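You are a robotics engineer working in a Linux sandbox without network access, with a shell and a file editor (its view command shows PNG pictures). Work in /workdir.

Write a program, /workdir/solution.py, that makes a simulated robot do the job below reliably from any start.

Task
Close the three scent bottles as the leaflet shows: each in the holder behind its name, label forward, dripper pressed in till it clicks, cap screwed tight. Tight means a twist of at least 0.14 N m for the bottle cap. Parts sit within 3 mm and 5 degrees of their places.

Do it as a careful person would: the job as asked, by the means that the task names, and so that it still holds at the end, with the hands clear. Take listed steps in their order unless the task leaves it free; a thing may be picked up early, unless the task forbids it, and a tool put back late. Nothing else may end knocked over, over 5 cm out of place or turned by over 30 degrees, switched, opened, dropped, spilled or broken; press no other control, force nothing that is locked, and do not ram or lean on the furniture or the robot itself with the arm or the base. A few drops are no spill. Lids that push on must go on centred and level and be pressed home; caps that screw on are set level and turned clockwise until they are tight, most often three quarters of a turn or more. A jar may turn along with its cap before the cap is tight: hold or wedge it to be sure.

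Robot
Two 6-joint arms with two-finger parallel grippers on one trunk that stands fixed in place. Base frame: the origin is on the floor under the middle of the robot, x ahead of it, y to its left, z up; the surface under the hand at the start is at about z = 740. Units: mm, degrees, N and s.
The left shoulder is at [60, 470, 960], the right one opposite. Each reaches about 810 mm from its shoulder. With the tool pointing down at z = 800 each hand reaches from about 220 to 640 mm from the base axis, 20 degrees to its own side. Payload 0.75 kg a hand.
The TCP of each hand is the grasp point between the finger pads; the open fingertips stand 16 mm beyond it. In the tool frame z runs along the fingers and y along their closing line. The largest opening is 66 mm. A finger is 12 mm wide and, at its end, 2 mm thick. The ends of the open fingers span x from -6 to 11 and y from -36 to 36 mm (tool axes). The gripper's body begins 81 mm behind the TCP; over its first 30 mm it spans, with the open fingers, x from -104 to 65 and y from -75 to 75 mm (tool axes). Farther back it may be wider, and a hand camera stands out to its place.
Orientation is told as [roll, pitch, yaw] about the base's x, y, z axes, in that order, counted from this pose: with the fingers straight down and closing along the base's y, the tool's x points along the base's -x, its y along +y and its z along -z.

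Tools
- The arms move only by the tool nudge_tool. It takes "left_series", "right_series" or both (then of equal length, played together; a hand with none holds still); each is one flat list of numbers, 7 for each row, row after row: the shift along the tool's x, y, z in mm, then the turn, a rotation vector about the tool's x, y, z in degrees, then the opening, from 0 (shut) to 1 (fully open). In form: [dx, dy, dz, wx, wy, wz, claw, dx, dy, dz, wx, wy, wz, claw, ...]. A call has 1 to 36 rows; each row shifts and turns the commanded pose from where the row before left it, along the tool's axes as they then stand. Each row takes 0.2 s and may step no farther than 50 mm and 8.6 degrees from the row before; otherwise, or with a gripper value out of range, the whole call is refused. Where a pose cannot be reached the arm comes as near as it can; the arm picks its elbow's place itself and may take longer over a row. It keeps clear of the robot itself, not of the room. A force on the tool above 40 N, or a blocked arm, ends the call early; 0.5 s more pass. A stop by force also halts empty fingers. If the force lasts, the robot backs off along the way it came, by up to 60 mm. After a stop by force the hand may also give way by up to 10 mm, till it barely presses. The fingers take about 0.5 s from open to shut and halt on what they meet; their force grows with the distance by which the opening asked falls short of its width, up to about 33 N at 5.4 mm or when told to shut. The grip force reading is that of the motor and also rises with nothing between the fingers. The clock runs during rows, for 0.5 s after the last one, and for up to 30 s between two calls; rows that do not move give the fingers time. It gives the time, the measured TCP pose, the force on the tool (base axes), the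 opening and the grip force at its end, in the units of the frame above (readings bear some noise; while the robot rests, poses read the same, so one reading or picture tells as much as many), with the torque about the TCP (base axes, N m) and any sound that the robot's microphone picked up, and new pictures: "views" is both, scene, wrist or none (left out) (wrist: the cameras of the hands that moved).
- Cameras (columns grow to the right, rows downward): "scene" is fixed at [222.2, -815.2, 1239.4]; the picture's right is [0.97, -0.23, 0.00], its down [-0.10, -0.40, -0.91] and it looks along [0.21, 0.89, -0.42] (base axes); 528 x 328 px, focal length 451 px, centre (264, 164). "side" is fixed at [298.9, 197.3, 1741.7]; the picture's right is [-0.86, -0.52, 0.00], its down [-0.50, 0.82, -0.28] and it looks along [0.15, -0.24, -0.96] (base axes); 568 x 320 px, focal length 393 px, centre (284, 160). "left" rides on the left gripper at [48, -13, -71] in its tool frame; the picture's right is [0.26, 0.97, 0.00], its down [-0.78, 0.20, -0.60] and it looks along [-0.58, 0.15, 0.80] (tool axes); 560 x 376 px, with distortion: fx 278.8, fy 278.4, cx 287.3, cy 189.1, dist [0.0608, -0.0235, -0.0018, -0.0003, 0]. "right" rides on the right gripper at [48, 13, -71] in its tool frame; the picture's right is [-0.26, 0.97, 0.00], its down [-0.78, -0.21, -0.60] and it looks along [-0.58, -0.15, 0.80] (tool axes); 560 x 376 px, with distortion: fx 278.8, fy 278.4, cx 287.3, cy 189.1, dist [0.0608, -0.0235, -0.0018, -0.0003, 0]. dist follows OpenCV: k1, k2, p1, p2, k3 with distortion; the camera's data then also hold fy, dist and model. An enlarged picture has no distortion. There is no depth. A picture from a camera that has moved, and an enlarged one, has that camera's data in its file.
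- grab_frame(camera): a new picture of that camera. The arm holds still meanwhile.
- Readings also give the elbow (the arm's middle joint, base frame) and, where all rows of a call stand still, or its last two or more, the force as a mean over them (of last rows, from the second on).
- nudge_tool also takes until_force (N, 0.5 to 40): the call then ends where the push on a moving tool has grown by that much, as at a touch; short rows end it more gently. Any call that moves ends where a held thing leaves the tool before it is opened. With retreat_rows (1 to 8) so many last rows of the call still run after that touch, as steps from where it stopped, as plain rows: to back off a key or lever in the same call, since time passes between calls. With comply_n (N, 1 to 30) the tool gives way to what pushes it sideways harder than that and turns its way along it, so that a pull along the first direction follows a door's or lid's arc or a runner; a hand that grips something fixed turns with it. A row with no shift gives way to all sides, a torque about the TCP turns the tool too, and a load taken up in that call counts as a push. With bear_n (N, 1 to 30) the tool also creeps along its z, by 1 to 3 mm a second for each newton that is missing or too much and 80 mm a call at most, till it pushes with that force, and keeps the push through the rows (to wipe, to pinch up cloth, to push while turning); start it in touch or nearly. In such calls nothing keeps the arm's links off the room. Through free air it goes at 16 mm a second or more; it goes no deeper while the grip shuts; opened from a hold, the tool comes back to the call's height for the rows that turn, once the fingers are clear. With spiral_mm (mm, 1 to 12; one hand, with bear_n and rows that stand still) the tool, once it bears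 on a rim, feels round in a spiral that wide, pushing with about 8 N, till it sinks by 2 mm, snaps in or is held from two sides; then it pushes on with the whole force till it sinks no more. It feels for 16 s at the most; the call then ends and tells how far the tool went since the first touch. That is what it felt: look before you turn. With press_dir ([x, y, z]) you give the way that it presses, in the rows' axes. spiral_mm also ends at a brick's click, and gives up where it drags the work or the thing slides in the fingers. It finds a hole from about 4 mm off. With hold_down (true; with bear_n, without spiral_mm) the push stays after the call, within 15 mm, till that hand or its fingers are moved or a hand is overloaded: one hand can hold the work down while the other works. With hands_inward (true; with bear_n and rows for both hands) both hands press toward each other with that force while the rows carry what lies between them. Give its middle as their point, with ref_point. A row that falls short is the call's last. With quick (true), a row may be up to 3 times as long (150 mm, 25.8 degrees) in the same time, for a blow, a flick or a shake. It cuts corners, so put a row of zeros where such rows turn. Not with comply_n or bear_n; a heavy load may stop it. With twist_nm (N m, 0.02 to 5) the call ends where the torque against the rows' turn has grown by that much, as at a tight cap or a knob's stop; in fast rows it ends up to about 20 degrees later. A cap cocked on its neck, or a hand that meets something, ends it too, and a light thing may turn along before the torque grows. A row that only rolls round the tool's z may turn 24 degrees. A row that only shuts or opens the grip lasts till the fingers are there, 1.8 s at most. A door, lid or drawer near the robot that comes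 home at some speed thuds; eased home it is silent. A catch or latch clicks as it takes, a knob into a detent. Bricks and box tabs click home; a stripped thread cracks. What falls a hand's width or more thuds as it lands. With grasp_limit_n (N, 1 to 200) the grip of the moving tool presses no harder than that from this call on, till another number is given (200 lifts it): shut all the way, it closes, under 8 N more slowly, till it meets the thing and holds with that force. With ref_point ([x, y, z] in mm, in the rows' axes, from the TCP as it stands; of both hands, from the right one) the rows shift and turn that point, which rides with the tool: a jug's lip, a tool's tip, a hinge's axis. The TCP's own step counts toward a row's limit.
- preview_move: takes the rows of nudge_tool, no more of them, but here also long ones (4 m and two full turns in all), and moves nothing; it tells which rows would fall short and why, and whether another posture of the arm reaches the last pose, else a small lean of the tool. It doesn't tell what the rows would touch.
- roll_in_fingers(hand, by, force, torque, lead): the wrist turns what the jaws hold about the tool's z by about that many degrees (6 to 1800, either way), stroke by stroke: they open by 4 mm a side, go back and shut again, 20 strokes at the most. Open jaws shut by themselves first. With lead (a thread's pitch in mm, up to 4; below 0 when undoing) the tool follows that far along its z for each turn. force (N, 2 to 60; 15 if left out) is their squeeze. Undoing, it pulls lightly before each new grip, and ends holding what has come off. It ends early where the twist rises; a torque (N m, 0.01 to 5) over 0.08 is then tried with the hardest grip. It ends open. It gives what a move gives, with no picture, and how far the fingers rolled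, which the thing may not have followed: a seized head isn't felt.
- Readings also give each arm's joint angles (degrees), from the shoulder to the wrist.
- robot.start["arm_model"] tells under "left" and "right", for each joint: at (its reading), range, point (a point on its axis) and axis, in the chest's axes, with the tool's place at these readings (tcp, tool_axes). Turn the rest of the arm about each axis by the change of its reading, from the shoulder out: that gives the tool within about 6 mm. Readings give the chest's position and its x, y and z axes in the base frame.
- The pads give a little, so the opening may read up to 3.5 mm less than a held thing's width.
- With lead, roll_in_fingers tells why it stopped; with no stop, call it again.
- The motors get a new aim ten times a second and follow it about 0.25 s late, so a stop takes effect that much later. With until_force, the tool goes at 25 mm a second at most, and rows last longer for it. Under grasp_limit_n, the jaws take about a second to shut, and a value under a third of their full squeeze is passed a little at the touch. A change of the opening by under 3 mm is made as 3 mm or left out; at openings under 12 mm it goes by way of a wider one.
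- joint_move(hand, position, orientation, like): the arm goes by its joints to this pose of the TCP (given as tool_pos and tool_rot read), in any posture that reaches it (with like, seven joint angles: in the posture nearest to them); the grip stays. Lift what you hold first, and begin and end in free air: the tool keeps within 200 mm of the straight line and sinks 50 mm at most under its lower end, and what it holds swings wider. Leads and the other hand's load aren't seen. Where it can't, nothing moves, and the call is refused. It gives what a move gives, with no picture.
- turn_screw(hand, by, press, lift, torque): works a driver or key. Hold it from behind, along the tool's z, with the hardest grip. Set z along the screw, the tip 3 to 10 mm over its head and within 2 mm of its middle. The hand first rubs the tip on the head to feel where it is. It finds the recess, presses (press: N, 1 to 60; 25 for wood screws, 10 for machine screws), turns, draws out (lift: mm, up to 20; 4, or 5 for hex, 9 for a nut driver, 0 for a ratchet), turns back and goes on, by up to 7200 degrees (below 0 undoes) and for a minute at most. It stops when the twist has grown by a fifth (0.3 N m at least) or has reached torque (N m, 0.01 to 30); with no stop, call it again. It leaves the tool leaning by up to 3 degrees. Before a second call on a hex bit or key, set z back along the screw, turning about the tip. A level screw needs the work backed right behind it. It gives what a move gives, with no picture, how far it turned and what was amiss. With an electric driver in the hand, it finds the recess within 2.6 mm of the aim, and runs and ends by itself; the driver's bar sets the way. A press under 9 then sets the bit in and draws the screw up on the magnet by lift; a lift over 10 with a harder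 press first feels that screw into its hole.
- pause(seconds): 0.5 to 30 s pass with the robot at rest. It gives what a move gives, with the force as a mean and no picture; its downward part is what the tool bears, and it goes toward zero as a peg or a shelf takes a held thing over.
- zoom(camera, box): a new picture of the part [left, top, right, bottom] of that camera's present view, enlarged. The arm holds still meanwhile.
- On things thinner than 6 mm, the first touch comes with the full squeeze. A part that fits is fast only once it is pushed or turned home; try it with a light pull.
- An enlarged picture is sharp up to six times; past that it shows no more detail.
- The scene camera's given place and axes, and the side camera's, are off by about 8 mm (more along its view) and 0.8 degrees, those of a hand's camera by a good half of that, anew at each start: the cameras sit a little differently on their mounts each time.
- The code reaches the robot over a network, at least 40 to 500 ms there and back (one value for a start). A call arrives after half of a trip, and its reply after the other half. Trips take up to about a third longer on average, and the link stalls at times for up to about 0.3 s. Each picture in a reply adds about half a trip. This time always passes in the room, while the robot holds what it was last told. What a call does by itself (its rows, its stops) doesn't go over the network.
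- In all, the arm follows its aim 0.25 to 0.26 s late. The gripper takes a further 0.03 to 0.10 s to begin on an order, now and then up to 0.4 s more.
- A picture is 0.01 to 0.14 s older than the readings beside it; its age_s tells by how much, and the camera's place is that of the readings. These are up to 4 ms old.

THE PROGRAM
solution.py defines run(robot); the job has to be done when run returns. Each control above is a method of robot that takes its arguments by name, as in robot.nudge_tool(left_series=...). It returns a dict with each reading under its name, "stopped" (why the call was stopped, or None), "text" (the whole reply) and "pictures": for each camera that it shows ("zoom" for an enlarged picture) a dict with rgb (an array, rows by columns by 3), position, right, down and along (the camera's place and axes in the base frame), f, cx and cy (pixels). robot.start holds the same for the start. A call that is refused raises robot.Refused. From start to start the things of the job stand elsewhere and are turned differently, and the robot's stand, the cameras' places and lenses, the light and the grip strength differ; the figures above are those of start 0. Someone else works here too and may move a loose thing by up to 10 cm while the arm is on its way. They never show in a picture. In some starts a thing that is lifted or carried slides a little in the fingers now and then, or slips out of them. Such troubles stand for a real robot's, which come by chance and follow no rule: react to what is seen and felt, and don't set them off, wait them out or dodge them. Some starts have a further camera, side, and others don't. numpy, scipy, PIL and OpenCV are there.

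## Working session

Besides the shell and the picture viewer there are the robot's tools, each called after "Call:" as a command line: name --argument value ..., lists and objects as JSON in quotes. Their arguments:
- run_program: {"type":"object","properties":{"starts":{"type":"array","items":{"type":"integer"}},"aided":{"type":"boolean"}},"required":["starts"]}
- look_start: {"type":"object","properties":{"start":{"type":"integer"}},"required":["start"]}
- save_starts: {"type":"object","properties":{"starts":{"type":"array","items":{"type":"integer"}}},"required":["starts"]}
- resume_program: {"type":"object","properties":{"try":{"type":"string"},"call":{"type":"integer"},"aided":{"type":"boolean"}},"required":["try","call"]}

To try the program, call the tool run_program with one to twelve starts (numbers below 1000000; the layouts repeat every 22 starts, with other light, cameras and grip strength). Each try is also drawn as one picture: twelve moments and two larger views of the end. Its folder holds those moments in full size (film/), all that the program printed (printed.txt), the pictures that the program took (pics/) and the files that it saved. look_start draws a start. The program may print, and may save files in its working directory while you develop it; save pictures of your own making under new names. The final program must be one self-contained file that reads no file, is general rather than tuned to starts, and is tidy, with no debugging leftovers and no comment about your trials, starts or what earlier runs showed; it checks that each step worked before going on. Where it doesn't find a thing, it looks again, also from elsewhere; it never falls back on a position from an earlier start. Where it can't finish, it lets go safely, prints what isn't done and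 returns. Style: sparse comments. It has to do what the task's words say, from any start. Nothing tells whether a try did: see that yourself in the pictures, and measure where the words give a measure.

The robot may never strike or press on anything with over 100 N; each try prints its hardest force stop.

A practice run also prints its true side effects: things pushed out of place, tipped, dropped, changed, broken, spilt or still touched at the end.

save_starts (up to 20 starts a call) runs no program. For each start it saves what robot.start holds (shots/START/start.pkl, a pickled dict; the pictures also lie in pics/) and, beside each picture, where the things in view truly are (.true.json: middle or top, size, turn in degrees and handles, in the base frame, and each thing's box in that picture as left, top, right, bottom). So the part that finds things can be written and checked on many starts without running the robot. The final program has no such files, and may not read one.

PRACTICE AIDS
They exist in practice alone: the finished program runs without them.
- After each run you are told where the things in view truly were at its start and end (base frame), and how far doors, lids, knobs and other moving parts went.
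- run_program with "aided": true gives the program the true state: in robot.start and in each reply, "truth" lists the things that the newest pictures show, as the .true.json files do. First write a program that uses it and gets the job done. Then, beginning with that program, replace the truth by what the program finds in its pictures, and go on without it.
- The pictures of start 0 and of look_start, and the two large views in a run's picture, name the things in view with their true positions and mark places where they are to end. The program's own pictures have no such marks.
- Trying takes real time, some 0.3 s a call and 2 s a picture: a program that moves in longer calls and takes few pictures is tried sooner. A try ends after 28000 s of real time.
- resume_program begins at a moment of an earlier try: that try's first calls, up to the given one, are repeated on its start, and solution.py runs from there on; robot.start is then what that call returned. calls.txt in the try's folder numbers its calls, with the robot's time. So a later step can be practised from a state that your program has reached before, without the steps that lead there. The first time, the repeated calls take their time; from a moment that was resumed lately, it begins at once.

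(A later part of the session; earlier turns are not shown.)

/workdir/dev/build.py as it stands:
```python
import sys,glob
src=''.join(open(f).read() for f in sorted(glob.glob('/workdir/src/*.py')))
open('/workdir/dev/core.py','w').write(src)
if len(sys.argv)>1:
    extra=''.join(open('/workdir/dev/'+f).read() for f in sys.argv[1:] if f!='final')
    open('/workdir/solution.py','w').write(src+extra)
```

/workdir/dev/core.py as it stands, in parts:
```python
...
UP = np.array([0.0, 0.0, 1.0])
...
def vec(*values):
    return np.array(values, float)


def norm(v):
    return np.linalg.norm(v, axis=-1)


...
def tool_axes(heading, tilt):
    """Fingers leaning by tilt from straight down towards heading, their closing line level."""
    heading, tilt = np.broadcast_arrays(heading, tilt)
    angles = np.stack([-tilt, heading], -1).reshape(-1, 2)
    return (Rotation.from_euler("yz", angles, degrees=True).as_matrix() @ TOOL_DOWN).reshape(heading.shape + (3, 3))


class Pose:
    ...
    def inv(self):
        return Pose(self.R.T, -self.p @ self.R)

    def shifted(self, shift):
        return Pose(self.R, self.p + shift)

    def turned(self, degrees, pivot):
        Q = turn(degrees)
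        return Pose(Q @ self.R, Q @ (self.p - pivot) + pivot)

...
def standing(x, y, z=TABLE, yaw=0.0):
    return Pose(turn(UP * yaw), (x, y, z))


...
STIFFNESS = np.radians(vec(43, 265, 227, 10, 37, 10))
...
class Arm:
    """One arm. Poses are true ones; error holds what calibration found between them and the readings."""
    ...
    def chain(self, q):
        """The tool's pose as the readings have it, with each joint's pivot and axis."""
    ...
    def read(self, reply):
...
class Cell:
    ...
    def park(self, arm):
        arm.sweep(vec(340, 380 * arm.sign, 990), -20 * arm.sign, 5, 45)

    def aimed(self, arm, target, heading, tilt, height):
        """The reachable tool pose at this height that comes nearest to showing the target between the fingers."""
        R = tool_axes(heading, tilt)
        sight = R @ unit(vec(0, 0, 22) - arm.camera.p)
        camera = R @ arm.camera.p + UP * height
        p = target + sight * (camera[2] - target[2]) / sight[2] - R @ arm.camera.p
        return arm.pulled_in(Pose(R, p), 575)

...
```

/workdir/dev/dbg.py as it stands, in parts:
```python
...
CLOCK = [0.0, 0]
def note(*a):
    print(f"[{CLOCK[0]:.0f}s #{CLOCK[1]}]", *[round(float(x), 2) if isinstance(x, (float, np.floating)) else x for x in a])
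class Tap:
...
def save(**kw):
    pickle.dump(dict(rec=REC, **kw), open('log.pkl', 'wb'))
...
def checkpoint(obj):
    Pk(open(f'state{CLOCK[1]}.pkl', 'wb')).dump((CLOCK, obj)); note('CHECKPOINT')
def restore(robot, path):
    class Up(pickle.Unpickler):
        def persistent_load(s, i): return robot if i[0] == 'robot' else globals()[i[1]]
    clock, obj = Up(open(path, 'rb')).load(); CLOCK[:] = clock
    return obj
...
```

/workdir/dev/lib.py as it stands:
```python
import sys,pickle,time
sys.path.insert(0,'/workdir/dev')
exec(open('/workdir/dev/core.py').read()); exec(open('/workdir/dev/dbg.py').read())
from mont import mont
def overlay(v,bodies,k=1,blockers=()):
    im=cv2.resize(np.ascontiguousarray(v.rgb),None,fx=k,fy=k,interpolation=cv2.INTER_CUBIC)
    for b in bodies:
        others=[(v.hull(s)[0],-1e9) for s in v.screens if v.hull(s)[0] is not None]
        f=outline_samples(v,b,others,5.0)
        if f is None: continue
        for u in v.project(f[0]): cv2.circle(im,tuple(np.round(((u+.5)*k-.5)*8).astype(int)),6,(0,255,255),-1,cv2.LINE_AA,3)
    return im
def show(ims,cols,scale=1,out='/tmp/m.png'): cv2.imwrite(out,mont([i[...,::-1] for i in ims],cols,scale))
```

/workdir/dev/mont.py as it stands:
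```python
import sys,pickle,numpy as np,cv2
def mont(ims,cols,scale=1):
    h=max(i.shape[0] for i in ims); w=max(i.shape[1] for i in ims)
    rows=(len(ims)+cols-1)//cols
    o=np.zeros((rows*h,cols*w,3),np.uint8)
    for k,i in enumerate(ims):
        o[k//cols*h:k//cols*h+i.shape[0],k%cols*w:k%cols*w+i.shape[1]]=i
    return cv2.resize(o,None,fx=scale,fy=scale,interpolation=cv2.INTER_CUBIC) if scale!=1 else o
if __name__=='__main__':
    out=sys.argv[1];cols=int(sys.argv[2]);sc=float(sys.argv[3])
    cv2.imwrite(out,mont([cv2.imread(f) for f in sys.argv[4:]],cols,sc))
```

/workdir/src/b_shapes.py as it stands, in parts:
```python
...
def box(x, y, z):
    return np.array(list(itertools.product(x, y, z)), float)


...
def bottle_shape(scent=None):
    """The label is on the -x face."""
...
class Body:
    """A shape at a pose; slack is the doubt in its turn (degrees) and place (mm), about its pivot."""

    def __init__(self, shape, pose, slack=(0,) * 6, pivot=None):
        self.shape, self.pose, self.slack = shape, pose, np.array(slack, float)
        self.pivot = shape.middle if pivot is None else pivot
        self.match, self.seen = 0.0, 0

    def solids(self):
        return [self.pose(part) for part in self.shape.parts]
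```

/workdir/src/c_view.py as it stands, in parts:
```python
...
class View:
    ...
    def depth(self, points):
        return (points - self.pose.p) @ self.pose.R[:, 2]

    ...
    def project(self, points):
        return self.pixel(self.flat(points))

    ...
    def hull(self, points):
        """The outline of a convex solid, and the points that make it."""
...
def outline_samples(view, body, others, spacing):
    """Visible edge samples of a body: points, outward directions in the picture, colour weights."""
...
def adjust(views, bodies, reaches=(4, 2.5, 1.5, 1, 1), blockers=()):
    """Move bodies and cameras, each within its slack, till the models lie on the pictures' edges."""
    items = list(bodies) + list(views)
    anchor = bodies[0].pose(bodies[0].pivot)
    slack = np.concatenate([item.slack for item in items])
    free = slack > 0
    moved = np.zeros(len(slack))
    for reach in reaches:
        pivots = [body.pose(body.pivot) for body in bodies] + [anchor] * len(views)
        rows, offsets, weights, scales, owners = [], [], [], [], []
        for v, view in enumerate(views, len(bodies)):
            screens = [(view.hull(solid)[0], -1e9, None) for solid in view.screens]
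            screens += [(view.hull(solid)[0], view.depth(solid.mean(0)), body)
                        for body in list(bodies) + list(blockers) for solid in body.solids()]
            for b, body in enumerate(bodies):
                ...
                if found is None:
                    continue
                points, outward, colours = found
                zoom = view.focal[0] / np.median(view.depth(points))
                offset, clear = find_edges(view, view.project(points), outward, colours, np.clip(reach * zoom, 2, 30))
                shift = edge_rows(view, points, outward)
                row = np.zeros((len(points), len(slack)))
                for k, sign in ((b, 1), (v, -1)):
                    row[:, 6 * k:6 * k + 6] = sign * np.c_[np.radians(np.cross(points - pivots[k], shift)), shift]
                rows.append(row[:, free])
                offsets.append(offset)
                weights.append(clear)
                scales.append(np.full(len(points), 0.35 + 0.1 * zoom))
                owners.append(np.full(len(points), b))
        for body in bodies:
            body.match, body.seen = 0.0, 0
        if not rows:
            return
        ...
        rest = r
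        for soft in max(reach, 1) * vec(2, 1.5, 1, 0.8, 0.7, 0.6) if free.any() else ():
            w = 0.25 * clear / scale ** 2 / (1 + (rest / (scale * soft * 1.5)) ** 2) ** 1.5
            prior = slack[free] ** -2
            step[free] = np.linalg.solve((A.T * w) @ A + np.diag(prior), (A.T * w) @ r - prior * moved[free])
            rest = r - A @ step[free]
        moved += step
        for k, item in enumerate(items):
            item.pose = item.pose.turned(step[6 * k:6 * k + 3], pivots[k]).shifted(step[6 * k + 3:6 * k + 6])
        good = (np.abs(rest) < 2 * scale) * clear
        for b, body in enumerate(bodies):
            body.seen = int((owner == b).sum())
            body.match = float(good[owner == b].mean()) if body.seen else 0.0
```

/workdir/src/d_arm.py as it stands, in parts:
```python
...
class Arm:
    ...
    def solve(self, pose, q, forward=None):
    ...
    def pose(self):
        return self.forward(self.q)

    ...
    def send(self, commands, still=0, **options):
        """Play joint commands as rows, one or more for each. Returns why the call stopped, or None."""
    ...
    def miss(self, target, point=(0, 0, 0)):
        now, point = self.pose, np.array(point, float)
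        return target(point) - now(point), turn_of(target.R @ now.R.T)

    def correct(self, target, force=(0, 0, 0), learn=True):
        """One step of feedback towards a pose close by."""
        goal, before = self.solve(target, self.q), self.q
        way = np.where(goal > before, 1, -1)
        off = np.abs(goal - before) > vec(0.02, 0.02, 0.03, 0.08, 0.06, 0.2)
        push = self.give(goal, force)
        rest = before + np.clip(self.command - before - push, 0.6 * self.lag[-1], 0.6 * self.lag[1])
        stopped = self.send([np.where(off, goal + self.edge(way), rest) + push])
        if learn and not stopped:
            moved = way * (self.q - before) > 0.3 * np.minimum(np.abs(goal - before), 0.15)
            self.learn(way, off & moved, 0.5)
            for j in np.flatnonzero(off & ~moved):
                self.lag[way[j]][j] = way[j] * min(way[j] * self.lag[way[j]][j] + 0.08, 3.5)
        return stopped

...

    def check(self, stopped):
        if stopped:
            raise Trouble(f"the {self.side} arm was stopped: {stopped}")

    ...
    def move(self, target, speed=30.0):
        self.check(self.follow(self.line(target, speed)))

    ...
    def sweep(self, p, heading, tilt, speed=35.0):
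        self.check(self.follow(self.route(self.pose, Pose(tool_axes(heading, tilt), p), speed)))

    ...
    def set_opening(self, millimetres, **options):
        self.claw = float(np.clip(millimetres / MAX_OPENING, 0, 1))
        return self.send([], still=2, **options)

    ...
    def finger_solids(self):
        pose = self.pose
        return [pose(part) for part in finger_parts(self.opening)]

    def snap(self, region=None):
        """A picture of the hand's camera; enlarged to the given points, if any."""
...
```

```bash
cd /workdir; python3 - <<'E'
exec(open('/workdir/dev/lib.py').read())
L=pickle.load(open('/workdir/runs/009_start0/log.pkl','rb'))
class R: pass
r=R(); r.start=pickle.load(open('/workdir/shots/0/start.pkl','rb')); a=Arm(r,'right')
c0=L['T'][0][1];print(c0)
for tag,c,q,F,T in L['T']:
    tool,piv,ax=a.chain(q)
    tau=np.array([ax[j]@(T+(np.cross((piv[4]-piv[j])/1000,F) if j<3 else 0)) for j in range(6)])
    aim=q-tau/STIFFNESS
    print(tag.ljust(4),'c',c-c0,'q',q-c0,'aim-c',aim-c)
E
```

```text
[41.37 46.75 58.03  4.58 45.33 -2.77]
zero c [0. 0. 0. 0. 0. 0.] q [-0.2  -0.27 -0.26  0.44  0.52  0.09] aim-c [-0.03  0.05 -0.16  0.5   0.26  0.06]
zero c [0. 0. 0. 0. 0. 0.] q [-0.19 -0.2  -0.3   0.44  0.49  0.09] aim-c [-0.45 -0.06 -0.27  0.55  0.26  0.14]
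zero c [0. 0. 0. 0. 0. 0.] q [-0.18 -0.19 -0.24  0.49  0.43 -0.02] aim-c [-0.43  0.18 -0.12  0.84  0.22  0.07]
zero c [0. 0. 0. 0. 0. 0.] q [-0.16 -0.19 -0.15  0.48  0.36 -0.  ] aim-c [-0.78  0.1  -0.1   0.61  0.14  0.01]
x.1  c [ 0.   -0.02  0.04  0.   -0.03 -0.  ] q [-0.16 -0.15 -0.19  0.48  0.44  0.01] aim-c [-0.03  0.14 -0.18  0.57  0.28 -0.07]
x.1  c [ 0.   -0.04  0.09  0.   -0.05 -0.01] q [-0.16 -0.13 -0.2   0.48  0.44  0.01] aim-c [ 0.39  0.14 -0.25  0.45  0.34  0.01]
x.1  c [ 0.   -0.05  0.13  0.01 -0.08 -0.01] q [-0.15 -0.12 -0.17  0.47  0.39  0.02] aim-c [-0.16  0.12 -0.3   0.59  0.33 -0.02]
x.1  c [ 0.   -0.07  0.18  0.01 -0.1  -0.01] q [-0.15 -0.11 -0.11  0.48  0.34  0.01] aim-c [-0.23  0.13 -0.31  0.66  0.31  0.09]
x.1  c [ 0.   -0.09  0.22  0.01 -0.13 -0.01] q [-0.13 -0.11 -0.03  0.34  0.25 -0.06] aim-c [ 0.68  0.03 -0.07 -0.14 -0.14 -0.33]
x.1  c [ 0.   -0.11  0.27  0.01 -0.16 -0.02] q [-0.15 -0.08  0.04  0.36  0.15 -0.09] aim-c [ 0.02  0.13 -0.02 -0.   -0.14 -0.32]
x.1  c [ 0.   -0.13  0.31  0.01 -0.18 -0.02] q [-0.13 -0.08  0.13  0.24  0.08 -0.  ] aim-c [-0.03  0.17 -0.   -0.17 -0.15 -0.44]
x.1  c [ 0.   -0.15  0.35  0.02 -0.21 -0.02] q [-0.11 -0.03  0.1   0.23  0.14  0.03] aim-c [-0.13  0.24 -0.11 -0.35 -0.02 -0.35]
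x.1  c [ 0.   -0.16  0.4   0.02 -0.23 -0.03] q [-0.11 -0.04  0.17  0.23  0.08  0.03] aim-c [-0.09  0.25 -0.12  0.06 -0.04 -0.1 ]
x.1  c [ 0.   -0.18  0.44  0.02 -0.26 -0.03] q [-0.14 -0.    0.54  0.26 -0.13 -0.04] aim-c [ 0.74  0.29  0.22 -0.13 -0.2  -0.31]
x.1  c [ 0.   -0.2   0.49  0.02 -0.29 -0.03] q [-0.14  0.    0.55  0.26 -0.14 -0.03] aim-c [-0.65  0.29  0.    0.24  0.01  0.09]
x.1  c [ 0.   -0.22  0.53  0.02 -0.31 -0.03] q [-0.13  0.02  0.53  0.24 -0.14 -0.01] aim-c [-0.41  0.39 -0.01 -0.12  0.03 -0.14]
x.1  c [ 0.   -0.2   0.49  0.02 -0.29 -0.03] q [-0.13  0.03  0.5   0.29 -0.12 -0.13] aim-c [ 0.69  0.39 -0.   -0.16  0.03 -0.43]
x.1  c [ 0.   -0.18  0.44  0.02 -0.26 -0.03] q [-0.13  0.    0.58  0.29 -0.26 -0.13] aim-c [-0.01  0.24  0.06 -0.07 -0.11 -0.34]
x.1  c [ 0.   -0.16  0.4   0.02 -0.23 -0.03] q [-0.12  0.02  0.56  0.29 -0.27 -0.12] aim-c [ 0.19  0.14  0.19  0.2  -0.08 -0.27]
x.1  c [ 0.   -0.15  0.35  0.02 -0.21 -0.02] q [-0.12  0.05  0.53  0.29 -0.18 -0.12] aim-c [-0.2   0.21  0.25  0.07 -0.   -0.25]
x.1  c [ 0.   -0.13  0.31  0.01 -0.18 -0.02] q [-0.11  0.05  0.5   0.28 -0.15 -0.11] aim-c [ 0.1   0.29  0.04 -0.18  0.19 -0.32]
x.1  c [ 0.   -0.11  0.27  0.01 -0.16 -0.02] q [-0.08  0.08  0.43  0.27 -0.2  -0.07] aim-c [ 0.13  0.25  0.   -0.15  0.1  -0.19]
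x.1  c [ 0.   -0.09  0.22  0.01 -0.13 -0.01] q [-0.07  0.09  0.41  0.27 -0.19 -0.06] aim-c [-0.28  0.28  0.12  0.19  0.05 -0.19]
x.1  c [ 0.   -0.07  0.18  0.01 -0.1  -0.01] q [-0.06  0.09  0.39  0.26 -0.18 -0.05] aim-c [ 0.38  0.3   0.14  0.34 -0.02  0.18]
x.1  c [ 0.   -0.05  0.13  0.01 -0.08 -0.01] q [-0.06  0.12  0.35  0.26 -0.15 -0.04] aim-c [-0.53  0.21  0.12  0.05  0.03 -0.15]
x.1  c [ 0.   -0.04  0.09  0.   -0.05 -0.01] q [-0.06  0.12  0.35  0.26 -0.15 -0.04] aim-c [-0.48  0.19  0.17  0.04  0.01 -0.21]
x.1  c [ 0.   -0.02  0.04  0.   -0.03 -0.  ] q [-0.05  0.13  0.33  0.25 -0.15 -0.03] aim-c [ 0.15  0.23  0.25 -0.05 -0.07 -0.22]
x.1  c [-0. -0.  0. -0. -0. -0.] q [-0.04  0.13  0.29  0.19 -0.13  0.11] aim-c [-0.81  0.33  0.13 -0.26  0.27 -0.03]
ry   c [-0.    0.03 -0.08 -0.01  0.1   0.01] q [-0.03  0.14  0.2   0.22 -0.05  0.01] aim-c [-0.29  0.29  0.15 -0.26  0.22 -0.21]
ry   c [-0.    0.06 -0.16 -0.01  0.19  0.01] q [-0.04  0.15  0.18  0.23 -0.04  0.01] aim-c [-0.19  0.25  0.37  0.17  0.01  0.1 ]
ry   c [-0.    0.1  -0.23 -0.02  0.29  0.02] q [-0.03  0.14  0.18  0.22 -0.03  0.01] aim-c [ 0.24  0.05  0.37  0.13 -0.14  0.1 ]
ry   c [-0.    0.13 -0.31 -0.03  0.38  0.03] q [-0.03  0.15  0.17  0.21 -0.02  0.03] aim-c [-0.06  0.1   0.47  0.15 -0.2  -0.  ]
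ry   c [-0.    0.16 -0.39 -0.03  0.48  0.04] q [-0.05  0.15 -0.26  0.31  0.72 -0.01] aim-c [-0.4   0.16 -0.06  0.38  0.49 -0.14]
ry   c [-0.    0.19 -0.47 -0.04  0.57  0.04] q [-0.05  0.16 -0.29  0.27  0.73  0.1 ] aim-c [0.11 0.12 0.04 0.74 0.34 0.31]
ry   c [-0.    0.22 -0.55 -0.05  0.67  0.05] q [-0.05  0.24 -0.41  0.11  0.78  0.04] aim-c [-0.46  0.17 -0.12 -0.21  0.52 -0.24]
ry   c [-0.    0.26 -0.62 -0.05  0.77  0.06] q [-0.04  0.24 -0.46  0.11  0.81  0.04] aim-c [ 0.62  0.19 -0.03 -0.2   0.47 -0.19]
ry   c [-0.    0.29 -0.7  -0.06  0.86  0.06] q [-0.04  0.24 -0.46  0.1   0.73  0.05] aim-c [ 0.16  0.12  0.09 -0.26  0.19 -0.24]
ry   c [-0.    0.32 -0.78 -0.07  0.96  0.07] q [-0.04  0.26 -0.5   0.1   0.75  0.05] aim-c [ 0.47  0.16  0.18  0.12  0.1  -0.15]
ry   c [-0.    0.36 -0.86 -0.07  1.05  0.08] q [-0.05  0.29 -0.58  0.1   0.8   0.05] aim-c [-0.33 -0.02  0.1  -0.14 -0.01 -0.43]
ry   c [-0.    0.39 -0.94 -0.08  1.15  0.09] q [-0.03  0.31 -0.66  0.09  1.06  0.09] aim-c [ 0.52 -0.01 -0.07  0.53  0.37  0.16]
ry   c [-0.    0.36 -0.86 -0.07  1.05  0.08] q [-0.07  0.28 -0.7   0.21  1.13 -0.02] aim-c [-0.41  0.16  0.1   0.64  0.3   0.17]
ry   c [-0.    0.32 -0.78 -0.07  0.96  0.07] q [-0.07  0.32 -0.74  0.22  1.14 -0.03] aim-c [-0.09  0.13 -0.02  0.85  0.36  0.26]
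ry   c [-0.    0.29 -0.7  -0.06  0.86  0.06] q [-0.07  0.33 -0.8   0.21  1.26 -0.01] aim-c [-0.02  0.23 -0.26  0.33  0.84 -0.16]
ry   c [-0.    0.26 -0.62 -0.05  0.77  0.06] q [-0.07  0.37 -0.9   0.2   1.32 -0.01] aim-c [-0.04  0.36 -0.35  0.46  0.92  0.16]
ry   c [-0.    0.22 -0.55 -0.05  0.67  0.05] q [-0.04  0.43 -1.15  0.18  1.52  0.04] aim-c [ 0.63  0.44 -0.87  0.3   1.3   0.04]
ry   c [-0.    0.19 -0.47 -0.04  0.57  0.04] q [-0.04  0.45 -1.17  0.18  1.51  0.04] aim-c [-0.04  0.46 -0.71  0.54  0.81  0.31]
ry   c [-0.    0.16 -0.39 -0.03  0.48  0.04] q [-0.07  0.44 -0.89  0.25  0.84 -0.07] aim-c [-0.48  0.51 -0.19  0.6  -0.13  0.07]
ry   c [-0.    0.13 -0.31 -0.03  0.38  0.03] q [-0.07  0.45 -0.8   0.25  0.76 -0.08] aim-c [ 0.04  0.36 -0.31  0.39 -0.08 -0.29]
ry   c [-0.    0.1  -0.23 -0.02  0.29  0.02] q [-0.05  0.45 -0.57  0.26  0.63 -0.07] aim-c [-0.03  0.38 -0.11  0.48 -0.13 -0.06]
ry   c [-0.    0.06 -0.16 -0.01  0.19  0.01] q [-0.06  0.45 -0.47  0.26  0.55 -0.09] aim-c [ 0.1   0.48 -0.15  0.52 -0.11 -0.18]
ry   c [-0.    0.03 -0.08 -0.01  0.1   0.01] q [-0.07  0.38 -0.36  0.23  0.51  0.  ] aim-c [-0.3   0.52 -0.15  0.53  0.22  0.14]
ry   c [-0. -0.  0. -0. -0.  0.] q [-0.07  0.42 -0.43  0.22  0.61  0.01] aim-c [-0.62  0.45 -0.39  0.68  0.45  0.29]
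y.2  c [ 0.02 -0.    0.   -0.01 -0.    0.03] q [-0.08  0.44 -0.42  0.24  0.59 -0.  ] aim-c [ 0.04  0.48 -0.41  0.36  0.36  0.02]
y.2  c [ 0.04 -0.    0.   -0.03 -0.    0.06] q [-0.08  0.42 -0.38  0.24  0.57 -0.01] aim-c [ 0.59  0.52 -0.32  0.38  0.43  0.09]
y.2  c [ 0.06 -0.01  0.   -0.04 -0.    0.08] q [-0.07  0.52 -0.49  0.24  0.57 -0.  ] aim-c [ 0.05  0.54 -0.47  0.39  0.45 -0.06]
y.2  c [ 0.08 -0.01  0.   -0.06 -0.    0.11] q [-0.07  0.53 -0.51  0.23  0.58  0.01] aim-c [-0.03  0.64 -0.65  0.24  0.77 -0.21]
y.2  c [ 0.1  -0.01  0.01 -0.07 -0.01  0.14] q [-0.06  0.54 -0.57  0.23  0.61  0.02] aim-c [-0.17  0.65 -0.73  0.22  0.72 -0.18]
y.2  c [ 0.12 -0.01  0.01 -0.09 -0.01  0.17] q [-0.07  0.55 -0.57  0.28  0.54 -0.11] aim-c [-0.17  0.65 -0.77  0.24  0.89 -0.31]
y.2  c [ 0.15 -0.01  0.01 -0.1  -0.01  0.2 ] q [-0.03  0.55 -0.64  0.26  0.6  -0.06] aim-c [-0.23  0.72 -0.81  0.22  1.   -0.29]
y.2  c [ 0.17 -0.01  0.01 -0.12 -0.01  0.23] q [-0.02  0.57 -0.7   0.21  0.63  0.07] aim-c [-0.13  0.62 -0.8   0.07  0.88 -0.23]
y.2  c [ 0.19 -0.01  0.01 -0.13 -0.01  0.25] q [ 0.01  0.58 -0.71  0.18  0.63  0.11] aim-c [ 0.02  0.7  -0.79  0.11  0.8  -0.34]
y.2  c [ 0.21 -0.02  0.01 -0.15 -0.01  0.28] q [ 0.01  0.59 -0.73  0.22  0.64  0.  ] aim-c [ 0.11  0.72 -0.74  0.04  0.79 -0.51]
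y.2  c [ 0.23 -0.02  0.01 -0.16 -0.01  0.31] q [ 0.02  0.59 -0.7   0.22  0.62  0.  ] aim-c [ 0.08  0.58 -0.57  0.28  0.47 -0.35]
y.2  c [ 0.25 -0.02  0.01 -0.18 -0.01  0.34] q [ 0.02  0.6  -0.68  0.22  0.67  0.02] aim-c [ 0.14  0.5  -0.62  0.25  0.58 -0.33]
y.2  c [ 0.23 -0.02  0.01 -0.16 -0.01  0.31] q [ 0.02  0.57 -0.57  0.23  0.62 -0.  ] aim-c [ 0.05  0.64 -0.42  0.2   0.5  -0.27]
y.2  c [ 0.21 -0.02  0.01 -0.15 -0.01  0.28] q [ 0.02  0.57 -0.54  0.23  0.59  0.  ] aim-c [-0.15  0.57 -0.46  0.36  0.52 -0.26]
y.2  c [ 0.19 -0.01  0.01 -0.13 -0.01  0.25] q [ 0.03  0.59 -0.59  0.22  0.69  0.02] aim-c [-0.16  0.65 -0.52  0.22  0.65 -0.27]
y.2  c [ 0.17 -0.01  0.01 -0.12 -0.01  0.23] q [ 0.03  0.57 -0.5   0.22  0.63  0.01] aim-c [-0.05  0.63 -0.4   0.32  0.48 -0.17]
y.2  c [ 0.15 -0.01  0.01 -0.1  -0.01  0.2 ] q [ 0.03  0.57 -0.5   0.22  0.63  0.01] aim-c [ 0.04  0.61 -0.43  0.23  0.47 -0.31]
y.2  c [ 0.12 -0.01  0.01 -0.09 -0.01  0.17] q [ 0.03  0.56 -0.47  0.22  0.61  0.02] aim-c [ 0.04  0.48 -0.46  0.26  0.48 -0.2 ]
y.2  c [ 0.1  -0.01  0.01 -0.07 -0.01  0.14] q [ 0.02  0.57 -0.47  0.23  0.6   0.  ] aim-c [ 0.11  0.65 -0.46  0.42  0.51 -0.14]
y.2  c [ 0.08 -0.01  0.   -0.06 -0.    0.11] q [ 0.03  0.57 -0.42  0.23  0.56  0.01] aim-c [ 0.57  0.53 -0.27  0.39  0.17  0.03]
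y.2  c [ 0.06 -0.01  0.   -0.04 -0.    0.08] q [ 0.02  0.59 -0.39  0.23  0.6   0.01] aim-c [ 0.02  0.52 -0.27  0.41  0.3   0.14]
y.2  c [ 0.04 -0.    0.   -0.03 -0.    0.06] q [ 0.02  0.58 -0.35  0.23  0.57  0.  ] aim-c [-0.11  0.49 -0.27  0.38  0.29  0.12]
y.2  c [ 0.02 -0.    0.   -0.01 -0.    0.03] q [ 0.02  0.59 -0.31  0.23  0.53  0.  ] aim-c [ 0.23  0.56 -0.24  0.29  0.29  0.16]
y.2  c [ 0. -0.  0.  0. -0. -0.] q [ 0.02  0.58 -0.27  0.23  0.5  -0.01] aim-c [-0.35  0.58 -0.2   0.33  0.16  0.13]
tiny c [ 0. -0.  0.  0. -0. -0.] q [ 0.03  0.62 -0.33  0.23  0.51  0.  ] aim-c [-0.25  0.7  -0.21  0.29  0.19  0.05]
tiny c [-0. -0.  0.  0. -0. -0.] q [ 0.02  0.62 -0.31  0.23  0.49 -0.01] aim-c [ 0.15  0.6  -0.28  0.37  0.2   0.08]
tiny c [ 0. -0.  0.  0. -0. -0.] q [ 0.01  0.62 -0.3   0.24  0.47 -0.02] aim-c [-0.09  0.67 -0.24  0.37  0.32  0.06]
tiny c [-0. -0.  0.  0. -0. -0.] q [ 0.01  0.62 -0.27  0.19  0.44  0.09] aim-c [-0.46  0.67 -0.2   0.35  0.16  0.15]
tiny c [ 0. -0.  0.  0. -0. -0.] q [ 0.01  0.62 -0.27  0.21  0.44  0.08] aim-c [ 0.21  0.59 -0.25  0.48  0.22  0.26]
tiny c [-0. -0.  0.  0. -0. -0.] q [ 0.01  0.63 -0.27  0.21  0.42  0.07] aim-c [-0.32  0.58 -0.27  0.19  0.23 -0.15]
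tiny c [ 0. -0.  0.  0. -0. -0.] q [-0.    0.62 -0.25  0.21  0.42  0.07] aim-c [ 0.22  0.63 -0.23  0.2   0.25 -0.02]
tiny c [-0. -0.  0.  0. -0. -0.] q [-0.    0.63 -0.25  0.21  0.4   0.07] aim-c [ 0.38  0.67 -0.22  0.28  0.26 -0.06]
tiny c [ 0. -0.  0.  0. -0. -0.] q [-0.    0.63 -0.25  0.21  0.4   0.07] aim-c [-0.35  0.62 -0.24  0.19  0.29 -0.02]
tiny c [-0. -0.  0.  0. -0. -0.] q [-0.    0.63 -0.25  0.21  0.4   0.07] aim-c [-0.31  0.6  -0.27  0.27  0.29  0.02]
z1   c [ 0.01  0.18 -0.17 -0.   -0.01  0.01] q [-0.    0.61 -0.22  0.22  0.3   0.06] aim-c [ 0.03  0.57 -0.21  0.18  0.28 -0.02]
z1   c [ 0.01  0.36 -0.35 -0.01 -0.02  0.01] q [-0.01  0.65 -0.31  0.22  0.36  0.06] aim-c [-0.01  0.38 -0.05  0.38  0.31  0.27]
z1   c [ 0.02  0.54 -0.52 -0.01 -0.03  0.02] q [-0.02  0.63 -0.32  0.22  0.38  0.04] aim-c [-0.56  0.26  0.02  0.36  0.41  0.  ]
z1   c [ 0.02  0.73 -0.7  -0.01 -0.03  0.03] q [-0.03  0.62 -0.75  0.34  0.34 -0.05] aim-c [-0.05  0.17 -0.05  0.39  0.26 -0.17]
z1   c [ 0.03  0.91 -0.87 -0.02 -0.04  0.04] q [-0.03  0.64 -0.75  0.34  0.32 -0.05] aim-c [0.39 0.09 0.18 0.58 0.06 0.09]
z1   c [ 0.04  1.09 -1.05 -0.02 -0.04  0.04] q [-0.04  0.85 -1.1   0.33  0.43 -0.04] aim-c [-0.26  0.05 -0.37  0.3   0.68 -0.19]
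z1   c [ 0.04  1.28 -1.23 -0.03 -0.05  0.05] q [-0.05  1.06 -1.21  0.35  0.29 -0.08] aim-c [ 0.18  0.19 -0.21  0.5   0.63  0.01]
z1   c [ 0.05  1.46 -1.42 -0.03 -0.05  0.06] q [-0.05  1.07 -1.29  0.35  0.33 -0.07] aim-c [-0.73 -0.07 -0.07  0.36  0.64  0.05]
z1   c [ 0.05  1.65 -1.6  -0.03 -0.05  0.07] q [-0.06  1.43 -1.79  0.34  0.46 -0.07] aim-c [ 0.02  0.18 -0.43  0.29  0.87 -0.23]
z1   c [ 0.06  1.84 -1.79 -0.04 -0.05  0.07] q [-0.05  1.57 -1.89  0.34  0.43 -0.06] aim-c [-0.77  0.18 -0.3   0.57  0.72 -0.06]
z1   c [ 0.06  2.02 -1.97 -0.04 -0.06  0.08] q [-0.05  1.62 -1.91  0.34  0.41 -0.06] aim-c [-0.26 -0.01 -0.16  0.58  0.62 -0.13]
z1   c [ 0.07  2.21 -2.16 -0.05 -0.06  0.09] q [-0.08  1.92 -2.28  0.36  0.39 -0.1 ] aim-c [-0.42  0.01 -0.39  0.29  0.83 -0.32]
z1   c [ 0.06  2.02 -1.97 -0.04 -0.06  0.08] q [-0.09  1.98 -2.39  0.35  0.52 -0.09] aim-c [-0.37  0.19 -0.36  0.46  0.77 -0.22]
z1   c [ 0.06  1.84 -1.79 -0.04 -0.05  0.07] q [-0.09  1.98 -2.34  0.35  0.47 -0.1 ] aim-c [-0.26  0.39 -0.47  0.49  0.73 -0.12]
z1   c [ 0.05  1.65 -1.6  -0.03 -0.05  0.07] q [-0.08  2.02 -2.34  0.35  0.44 -0.09] aim-c [-0.13  0.5  -0.73  0.44  0.66 -0.18]
z1   c [ 0.05  1.46 -1.42 -0.03 -0.05  0.06] q [-0.08  2.03 -2.3   0.35  0.48 -0.09] aim-c [ 0.05  0.62 -0.71  0.57  0.62 -0.12]
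z1   c [ 0.04  1.28 -1.23 -0.03 -0.05  0.05] q [-0.06  2.04 -2.25  0.34  0.51 -0.07] aim-c [-0.25  0.78 -0.84  0.39  0.88 -0.12]
z1   c [ 0.04  1.09 -1.05 -0.02 -0.04  0.04] q [-0.05  2.05 -1.89  0.34  0.46 -0.06] aim-c [ 0.16  0.88 -0.75  0.29  0.77 -0.12]
z1   c [ 0.03  0.91 -0.87 -0.02 -0.04  0.04] q [-0.04  2.   -1.5   0.23  0.51  0.03] aim-c [-0.35  0.86 -0.39  0.36  0.52 -0.  ]
z1   c [ 0.02  0.73 -0.7  -0.01 -0.03  0.03] q [-0.07  1.98 -1.47  0.36  0.5  -0.08] aim-c [-0.45  1.06 -0.67  0.6   0.73  0.19]
z1   c [ 0.02  0.54 -0.52 -0.01 -0.03  0.02] q [-0.07  1.96 -1.38  0.36  0.53 -0.08] aim-c [ 0.05  1.13 -0.65  0.3   0.63 -0.16]
z1   c [ 0.01  0.36 -0.35 -0.01 -0.02  0.01] q [-0.05  1.91 -1.12  0.24  0.52  0.02] aim-c [-0.    1.3  -0.5   0.25  0.58  0.06]
z1   c [ 0.01  0.18 -0.17 -0.   -0.01  0.01] q [-0.05  1.87 -1.01  0.24  0.47  0.01] aim-c [ 0.36  1.31 -0.64  0.28  0.68 -0.14]
z1   c [ 0. -0.  0.  0. -0. -0.] q [-0.05  1.86 -0.93  0.24  0.58  0.03] aim-c [-0.7   1.46 -0.73  0.17  0.65 -0.11]
```

```bash
cd /workdir && python3 - <<'E'
s=open('src/d_arm.py').read()
a=s.index('    def correct(self'); b=s.index('    def check(self')
s=s[:a]+'''    def correct(self, target, point=(0, 0, 0), gain=(0.8, 0.8, 0.6)):
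        """One step of feedback towards a pose close by."""
        now = self.pose
        shift, twist = self.miss(target, point)
        twist = 0.5 * twist * np.clip(1 - 0.4 / (norm(twist) + 1e-6), 0, 1)
        step = self.solve(now.turned(twist, now(np.array(point, float))).shifted(shift * gain), self.q) - self.q
        command = self.command + step
        if abs(step[0]) > 0.012:
            way = int(np.sign(step[0]))
            command[0] = way * max(way * command[0], way * (self.q[0] + step[0] + 0.8 * self.lag[way][0]))
        self.check(self.send([command]))

    def settle(self, target, point=(0, 0, 0), level=0.4, height=1.5, degrees=1.0, tries=14):
        for attempt in range(tries):
            shift, twist = self.miss(target, point)
            allowed = 1 + attempt / tries
            if norm(shift[:2]) < level * allowed and abs(shift[2]) < height * allowed and norm(twist) < degrees * allowed:
                note("settled", attempt, shift, twist)
                return True
            self.correct(target, point)
        note("unsettled", shift, twist)
        return False

'''+s[b:]
open('src/d_arm.py','w').write(s)
s=open('src/b_shapes.py').read()
s=s.replace('''    """A shape at a pose; slack is the doubt in its turn (degrees) and place (mm), about its pivot."""

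    def __init__(self, shape, pose, slack=(0,) * 6, pivot=None):
        self.shape, self.pose, self.slack = shape, pose, np.array(slack, float)
''','''    """A shape at a pose; slack is the doubt in its turn (degrees) and place (mm), about its pivot and along axes."""

    def __init__(self, shape, pose, slack=(0,) * 6, pivot=None, axes=np.eye(3)):
        self.shape, self.pose, self.slack, self.axes = shape, pose, np.array(slack, float), axes
''')
open('src/b_shapes.py','w').write(s)
s=open('src/c_view.py').read()
s=s.replace('''    slack = np.concatenate([item.slack for item in items])
''','''    slack = np.concatenate([item.slack for item in items])
    axes = [body.axes for body in bodies] + [np.eye(3)] * len(views)
''')
s=s.replace('''                    row[:, 6 * k:6 * k + 6] = sign * np.c_[np.radians(np.cross(points - pivots[k], shift)), shift]
''','''                    swing = np.radians(np.cross(points - pivots[k], shift))
                    row[:, 6 * k:6 * k + 6] = sign * np.c_[swing @ axes[k], shift @ axes[k]]
''')
s=s.replace('''            item.pose = item.pose.turned(step[6 * k:6 * k + 3], pivots[k]).shifted(step[6 * k + 3:6 * k + 6])
''','''            twist, shift = step[6 * k:6 * k + 6].reshape(2, 3) @ axes[k].T
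            item.pose = item.pose.turned(twist, pivots[k]).shifted(shift)
''')
open('src/c_view.py','w').write(s)
E
cat >> dev/dbg.py <<'E'
def overlay(v,bodies,k=1):
    im=cv2.resize(np.ascontiguousarray(v.rgb),None,fx=k,fy=k,interpolation=cv2.INTER_CUBIC)
    for b in bodies:
        others=[(v.hull(s)[0],-1e9) for s in v.screens if v.hull(s)[0] is not None]
        others+=[(v.hull(s)[0],v.depth(s.mean(0))) for o in bodies if o is not b for s in o.solids() if v.hull(s)[0] is not None]
        f=outline_samples(v,b,others,5.0)
        if f is None: continue
        for u in v.project(f[0]): cv2.circle(im,tuple(np.round(((u+.5)*k-.5)*8).astype(int)),5,(0,255,255),-1,cv2.LINE_AA,3)
    return im
def shot(views,bodies,tag=''):
    ims=[overlay(v,bodies) for v in views]; h=max(i.shape[0] for i in ims)
    cv2.imwrite(f'v{CLOCK[1]:04d}{tag}.jpg',np.hstack([np.pad(i,((0,h-i.shape[0]),(0,0),(0,0))) for i in ims])[...,::-1],[1,90])
def truth(robot,name):
    return [(t['centre'],t['yaw'],t['tilt']) for t in robot.truth or [] if name in t['name']]
def desc(P): return f'{P.p.round(2)} yaw {P.yaw:.2f} lean {P.R[:2,2].__mul__(57.3).round(2)}'
E
cat > dev/x1.py <<'E'
TIP=vec(3.5,0,16)
def around(body,grow=12): return body.pose(box(*zip(body.shape.points.min(0)-grow,body.shape.points.max(0)+grow)))
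def see(c,arm,b,slack,reaches=(4,2.5,1.5,1,1),tag=''):
    v=arm.snap(around(b)); b.slack=np.array(slack,float); b.axes=np.eye(3); b.pivot=b.shape.middle
    adjust([v],[b],reaches); shot([v],[b],tag); note('see',desc(b.pose),b.match,b.seen); return v
def in_hand(c,arm,b,watch=None,others=(),zone=None):
    b.pose=arm.pose@arm.grasp; b.slack=vec(.5,4,2,1.5,.4,1.5); b.axes=arm.pose.R; b.pivot=arm.grasp.inv()(TIP)
    zone=around(b) if zone is None else zone
    vs=[arm.snap(zone)]; b.pose=arm.pose@arm.grasp
    if watch:
        vs.append(watch.snap(zone)); vs[1].slack=vec(.4,.4,.4,1.5,1.5,1.5); vs[1].screens+=arm.finger_solids(); vs[0].slack=vec(.2,.2,.2,.5,.5,.5)
    before=b.pose
    adjust(vs,[b,*others],(3,2,1.5,1,.7)); shot(vs,[b,*others]); arm.grasp=arm.pose.inv()@b.pose
    note('hand',desc(b.pose),'moved',b.pose.p-before.p,b.match,b.seen,[(desc(o.pose),round(o.match,2)) for o in others[1:]],'grip',arm.opening,arm.grip)
def pick(c,arm,b,h,th,z,opening,force,yaw=0):
    R=tool_axes(h,th); G=lambda: Pose(R,b.pose(UP*z)-R@TIP)
    arm.sweep(np.r_[G().p[:2],max(arm.pose.p[2],880)],h,th); arm.set_opening(opening)
    arm.move(G().shifted(UP*(b.shape.height-z+20)),20)
    see(c,arm,b,(0,0,yaw,6,6,1.5))
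    arm.move(G(),6); see(c,arm,b,(0,0,yaw,2,2,1)); arm.settle(G(),TIP,0.5,0.8)
    see(c,arm,b,(0,0,yaw,1,1,.5))
    arm.grasp=arm.pose.inv()@b.pose
    arm.set_opening(0,grasp_limit_n=force); in_hand(c,arm,b)
    arm.move(arm.pose.shifted(UP*12),5); in_hand(c,arm,b)
def carry(c,arm,b,goal,high,hover):
    arm.move(arm.pose.shifted(UP*(high-b.pose.p[2])),15)
    T=goal@arm.grasp.inv()
    arm.move(T.shifted(UP*(high-goal.p[2])),20); arm.move(T.shifted(UP*hover),10)
E
cat > dev/t4.py <<'E'
def run(robot):
    robot=Tap(robot);c=restore(robot,'/workdir/runs/009_start0/state52.pkl');L,R=c.arms
    try:
        c.B=[Body(bottle_shape(0),standing(539,190,740,13)),Body(bottle_shape(1),standing(631,68,740,78)),Body(bottle_shape(2),standing(351,122,740,27))]
        for i,arm,h,th,w,wh,wt in((2,R,64,28,L,-60,45),(0,L,-29,26,R,50,40)):
            b=c.B[i];c.park(w)
            pick(c,arm,b,h,th,85,50,25,8)
            goal=c.holder.pose@standing(0,(1-i)*72,30)
            carry(c,arm,b,goal,790,8)
            W=c.aimed(w,goal(UP*25),wh,wt,885);w.sweep(W.p+UP*40,wh,wt);w.move(W)
            zone=goal(box((-55,35),(-50,50),(0,75)))
            point=lambda:arm.grasp.p
            in_hand(c,arm,b,w,[c.holder],zone)
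            for dz in(3,):
                arm.settle(goal.shifted(UP*dz)@arm.grasp.inv(),point(),.3,1,.6);in_hand(c,arm,b,w,[c.holder],zone)
            arm.settle(goal.shifted(UP*2)@arm.grasp.inv(),point(),.3,1,.6)
            for dz in(-4,-12,-22,-28,-32):
                T=goal.shifted(UP*dz)@arm.grasp.inv()
                arm.move(T,2);note('down',dz,*arm.miss(T,point()),arm.force,arm.torque);in_hand(c,arm,b,w,[c.holder],zone)
            arm.set_opening(45);see(c,arm,b,(2,2,3,2,2,3));note(truth(robot,'scent bottle'))
            arm.move(arm.pose.shifted(UP*70));w.move(w.pose.shifted(UP*50));checkpoint(c)
    except Exception: traceback.print_exc(file=__import__('sys').stdout)
    save()
E
python3 dev/build.py dbg.py x1.py t4.py
```

```text
(no output)
```

Call:
resume_program --try "009_start0" --call 52 --aided true

```text
start 0: the program ran to its end; ended at 126 s after 31 calls; force stops 0; side effects: sb rosemary is still touched; picture: runs/010_start0/film.png
truly, at the start (base frame, mm): spearmint scent bottle middle [539.0, 193.0, 788.0], turned -77.0 degrees; eucalyptus scent bottle middle [631.0, 71.0, 788.0], turned -12.0 degrees; rosemary scent bottle middle [351.0, 125.0, 788.0], turned -63.0 degrees; dripper middle [405.0, -26.0, 752.0], turned -77.0 degrees; bottle cap middle [388.0, -213.0, 755.0], turned 76.0 degrees; dripper middle [344.0, -68.0, 752.0], turned 115.0 degrees; bottle cap middle [554.0, -212.0, 755.0], turned 72.0 degrees; dripper middle [489.0, -237.0, 752.0], turned 102.0 degrees; bottle cap middle [507.0, -283.0, 755.0], turned 104.0 degrees; foot cup middle [448.0, -410.0, 752.0], turned -86.0 degrees; square tube middle [618.0, -330.0, 790.0], turned -87.0 degrees
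truly, at the end (base frame, mm): spearmint scent bottle middle [539.0, 193.0, 788.0], turned -77.0 degrees; eucalyptus scent bottle middle [631.0, 71.0, 788.0], turned -12.0 degrees; rosemary scent bottle middle [536.0, -103.0, 820.0], turned -90.0 degrees; dripper middle [405.0, -26.0, 752.0], turned -77.0 degrees; bottle cap middle [388.0, -213.0, 755.0], turned 76.0 degrees; dripper middle [344.0, -68.0, 752.0], turned 115.0 degrees; bottle cap middle [554.0, -212.0, 755.0], turned 72.0 degrees; dripper middle [489.0, -237.0, 752.0], turned 102.0 degrees; bottle cap middle [507.0, -283.0, 755.0], turned 104.0 degrees; square tube middle [618.0, -330.0, 790.0], turned -87.0 degrees; notched rail middle [423.0, 355.0, 750.0], turned -90.0 degrees; notched rail middle [475.0, 355.0, 750.0], turned -90.0 degrees; pattern screen middle [543.0, -395.0, 750.0], turned -96.0 degrees; scent bottle leaflet middle [819.0, 77.0, 873.0], turned -85.0 degrees; foot cup middle [448.0, -410.0, 752.0], turned -86.0 degrees; light slat middle [448.0, 478.0, 749.0], turned 0.0 degrees
[93s #58] see [349.3  121.69 737.94] yaw 27.72 lean [0. 0.] 1.0 108
[97s #61] see [349.56 121.94 737.64] yaw 26.51 lean [0. 0.] 0.86 149
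[102s #66] settled 5 [-0.32 -0.13  0.68] [ 0.44 -0.16 -0.01]
[103s #68] see [349.43 121.85 737.59] yaw 26.63 lean [0. 0.] 0.91 148
[106s #71] hand [351.8  120.93 737.91] yaw 26.44 lean [-0.01  0.25] moved [ 0.1  -0.8   0.27] 0.97 118 [] grip 20.5 22.9
[109s #74] hand [352.17 118.24 744.45] yaw 26.64 lean [0.04 1.19] moved [-0.11 -0.1  -0.02] 0.96 117 [] grip 20.5 22.5
Traceback (most recent call last):
  File "solution.py", line 959, in run
    in_hand(c,arm,b,w,[c.holder],zone)
    ~~~~~~~^^^^^^^^^^^^^^^^^^^^^^^^^^^
  File "solution.py", line 931, in in_hand
    adjust(vs,[b,*others],(3,2,1.5,1,.7)); shot(vs,[b,*others]); arm.grasp=arm.pose.inv()@b.pose
    ~~~~~~^^^^^^^^^^^^^^^^^^^^^^^^^^^^^^^
  File "solution.py", line 334, in adjust
    axes = [body.axes for body in bodies] + [np.eye(3)] * len(views)
            ^^^^^^^^^
AttributeError: 'Body' object has no attribute 'axes'
```

```bash
cd /workdir; sed -i 's/;L,R=c.arms$/;L,R=c.arms;c.holder.axes=np.eye(3)/' dev/t4.py && python3 dev/build.py dbg.py x1.py t4.py; python3 dev/mont.py /tmp/m.png 3 1 runs/010_start0/v*.jpg
```

```text
(no output)
```

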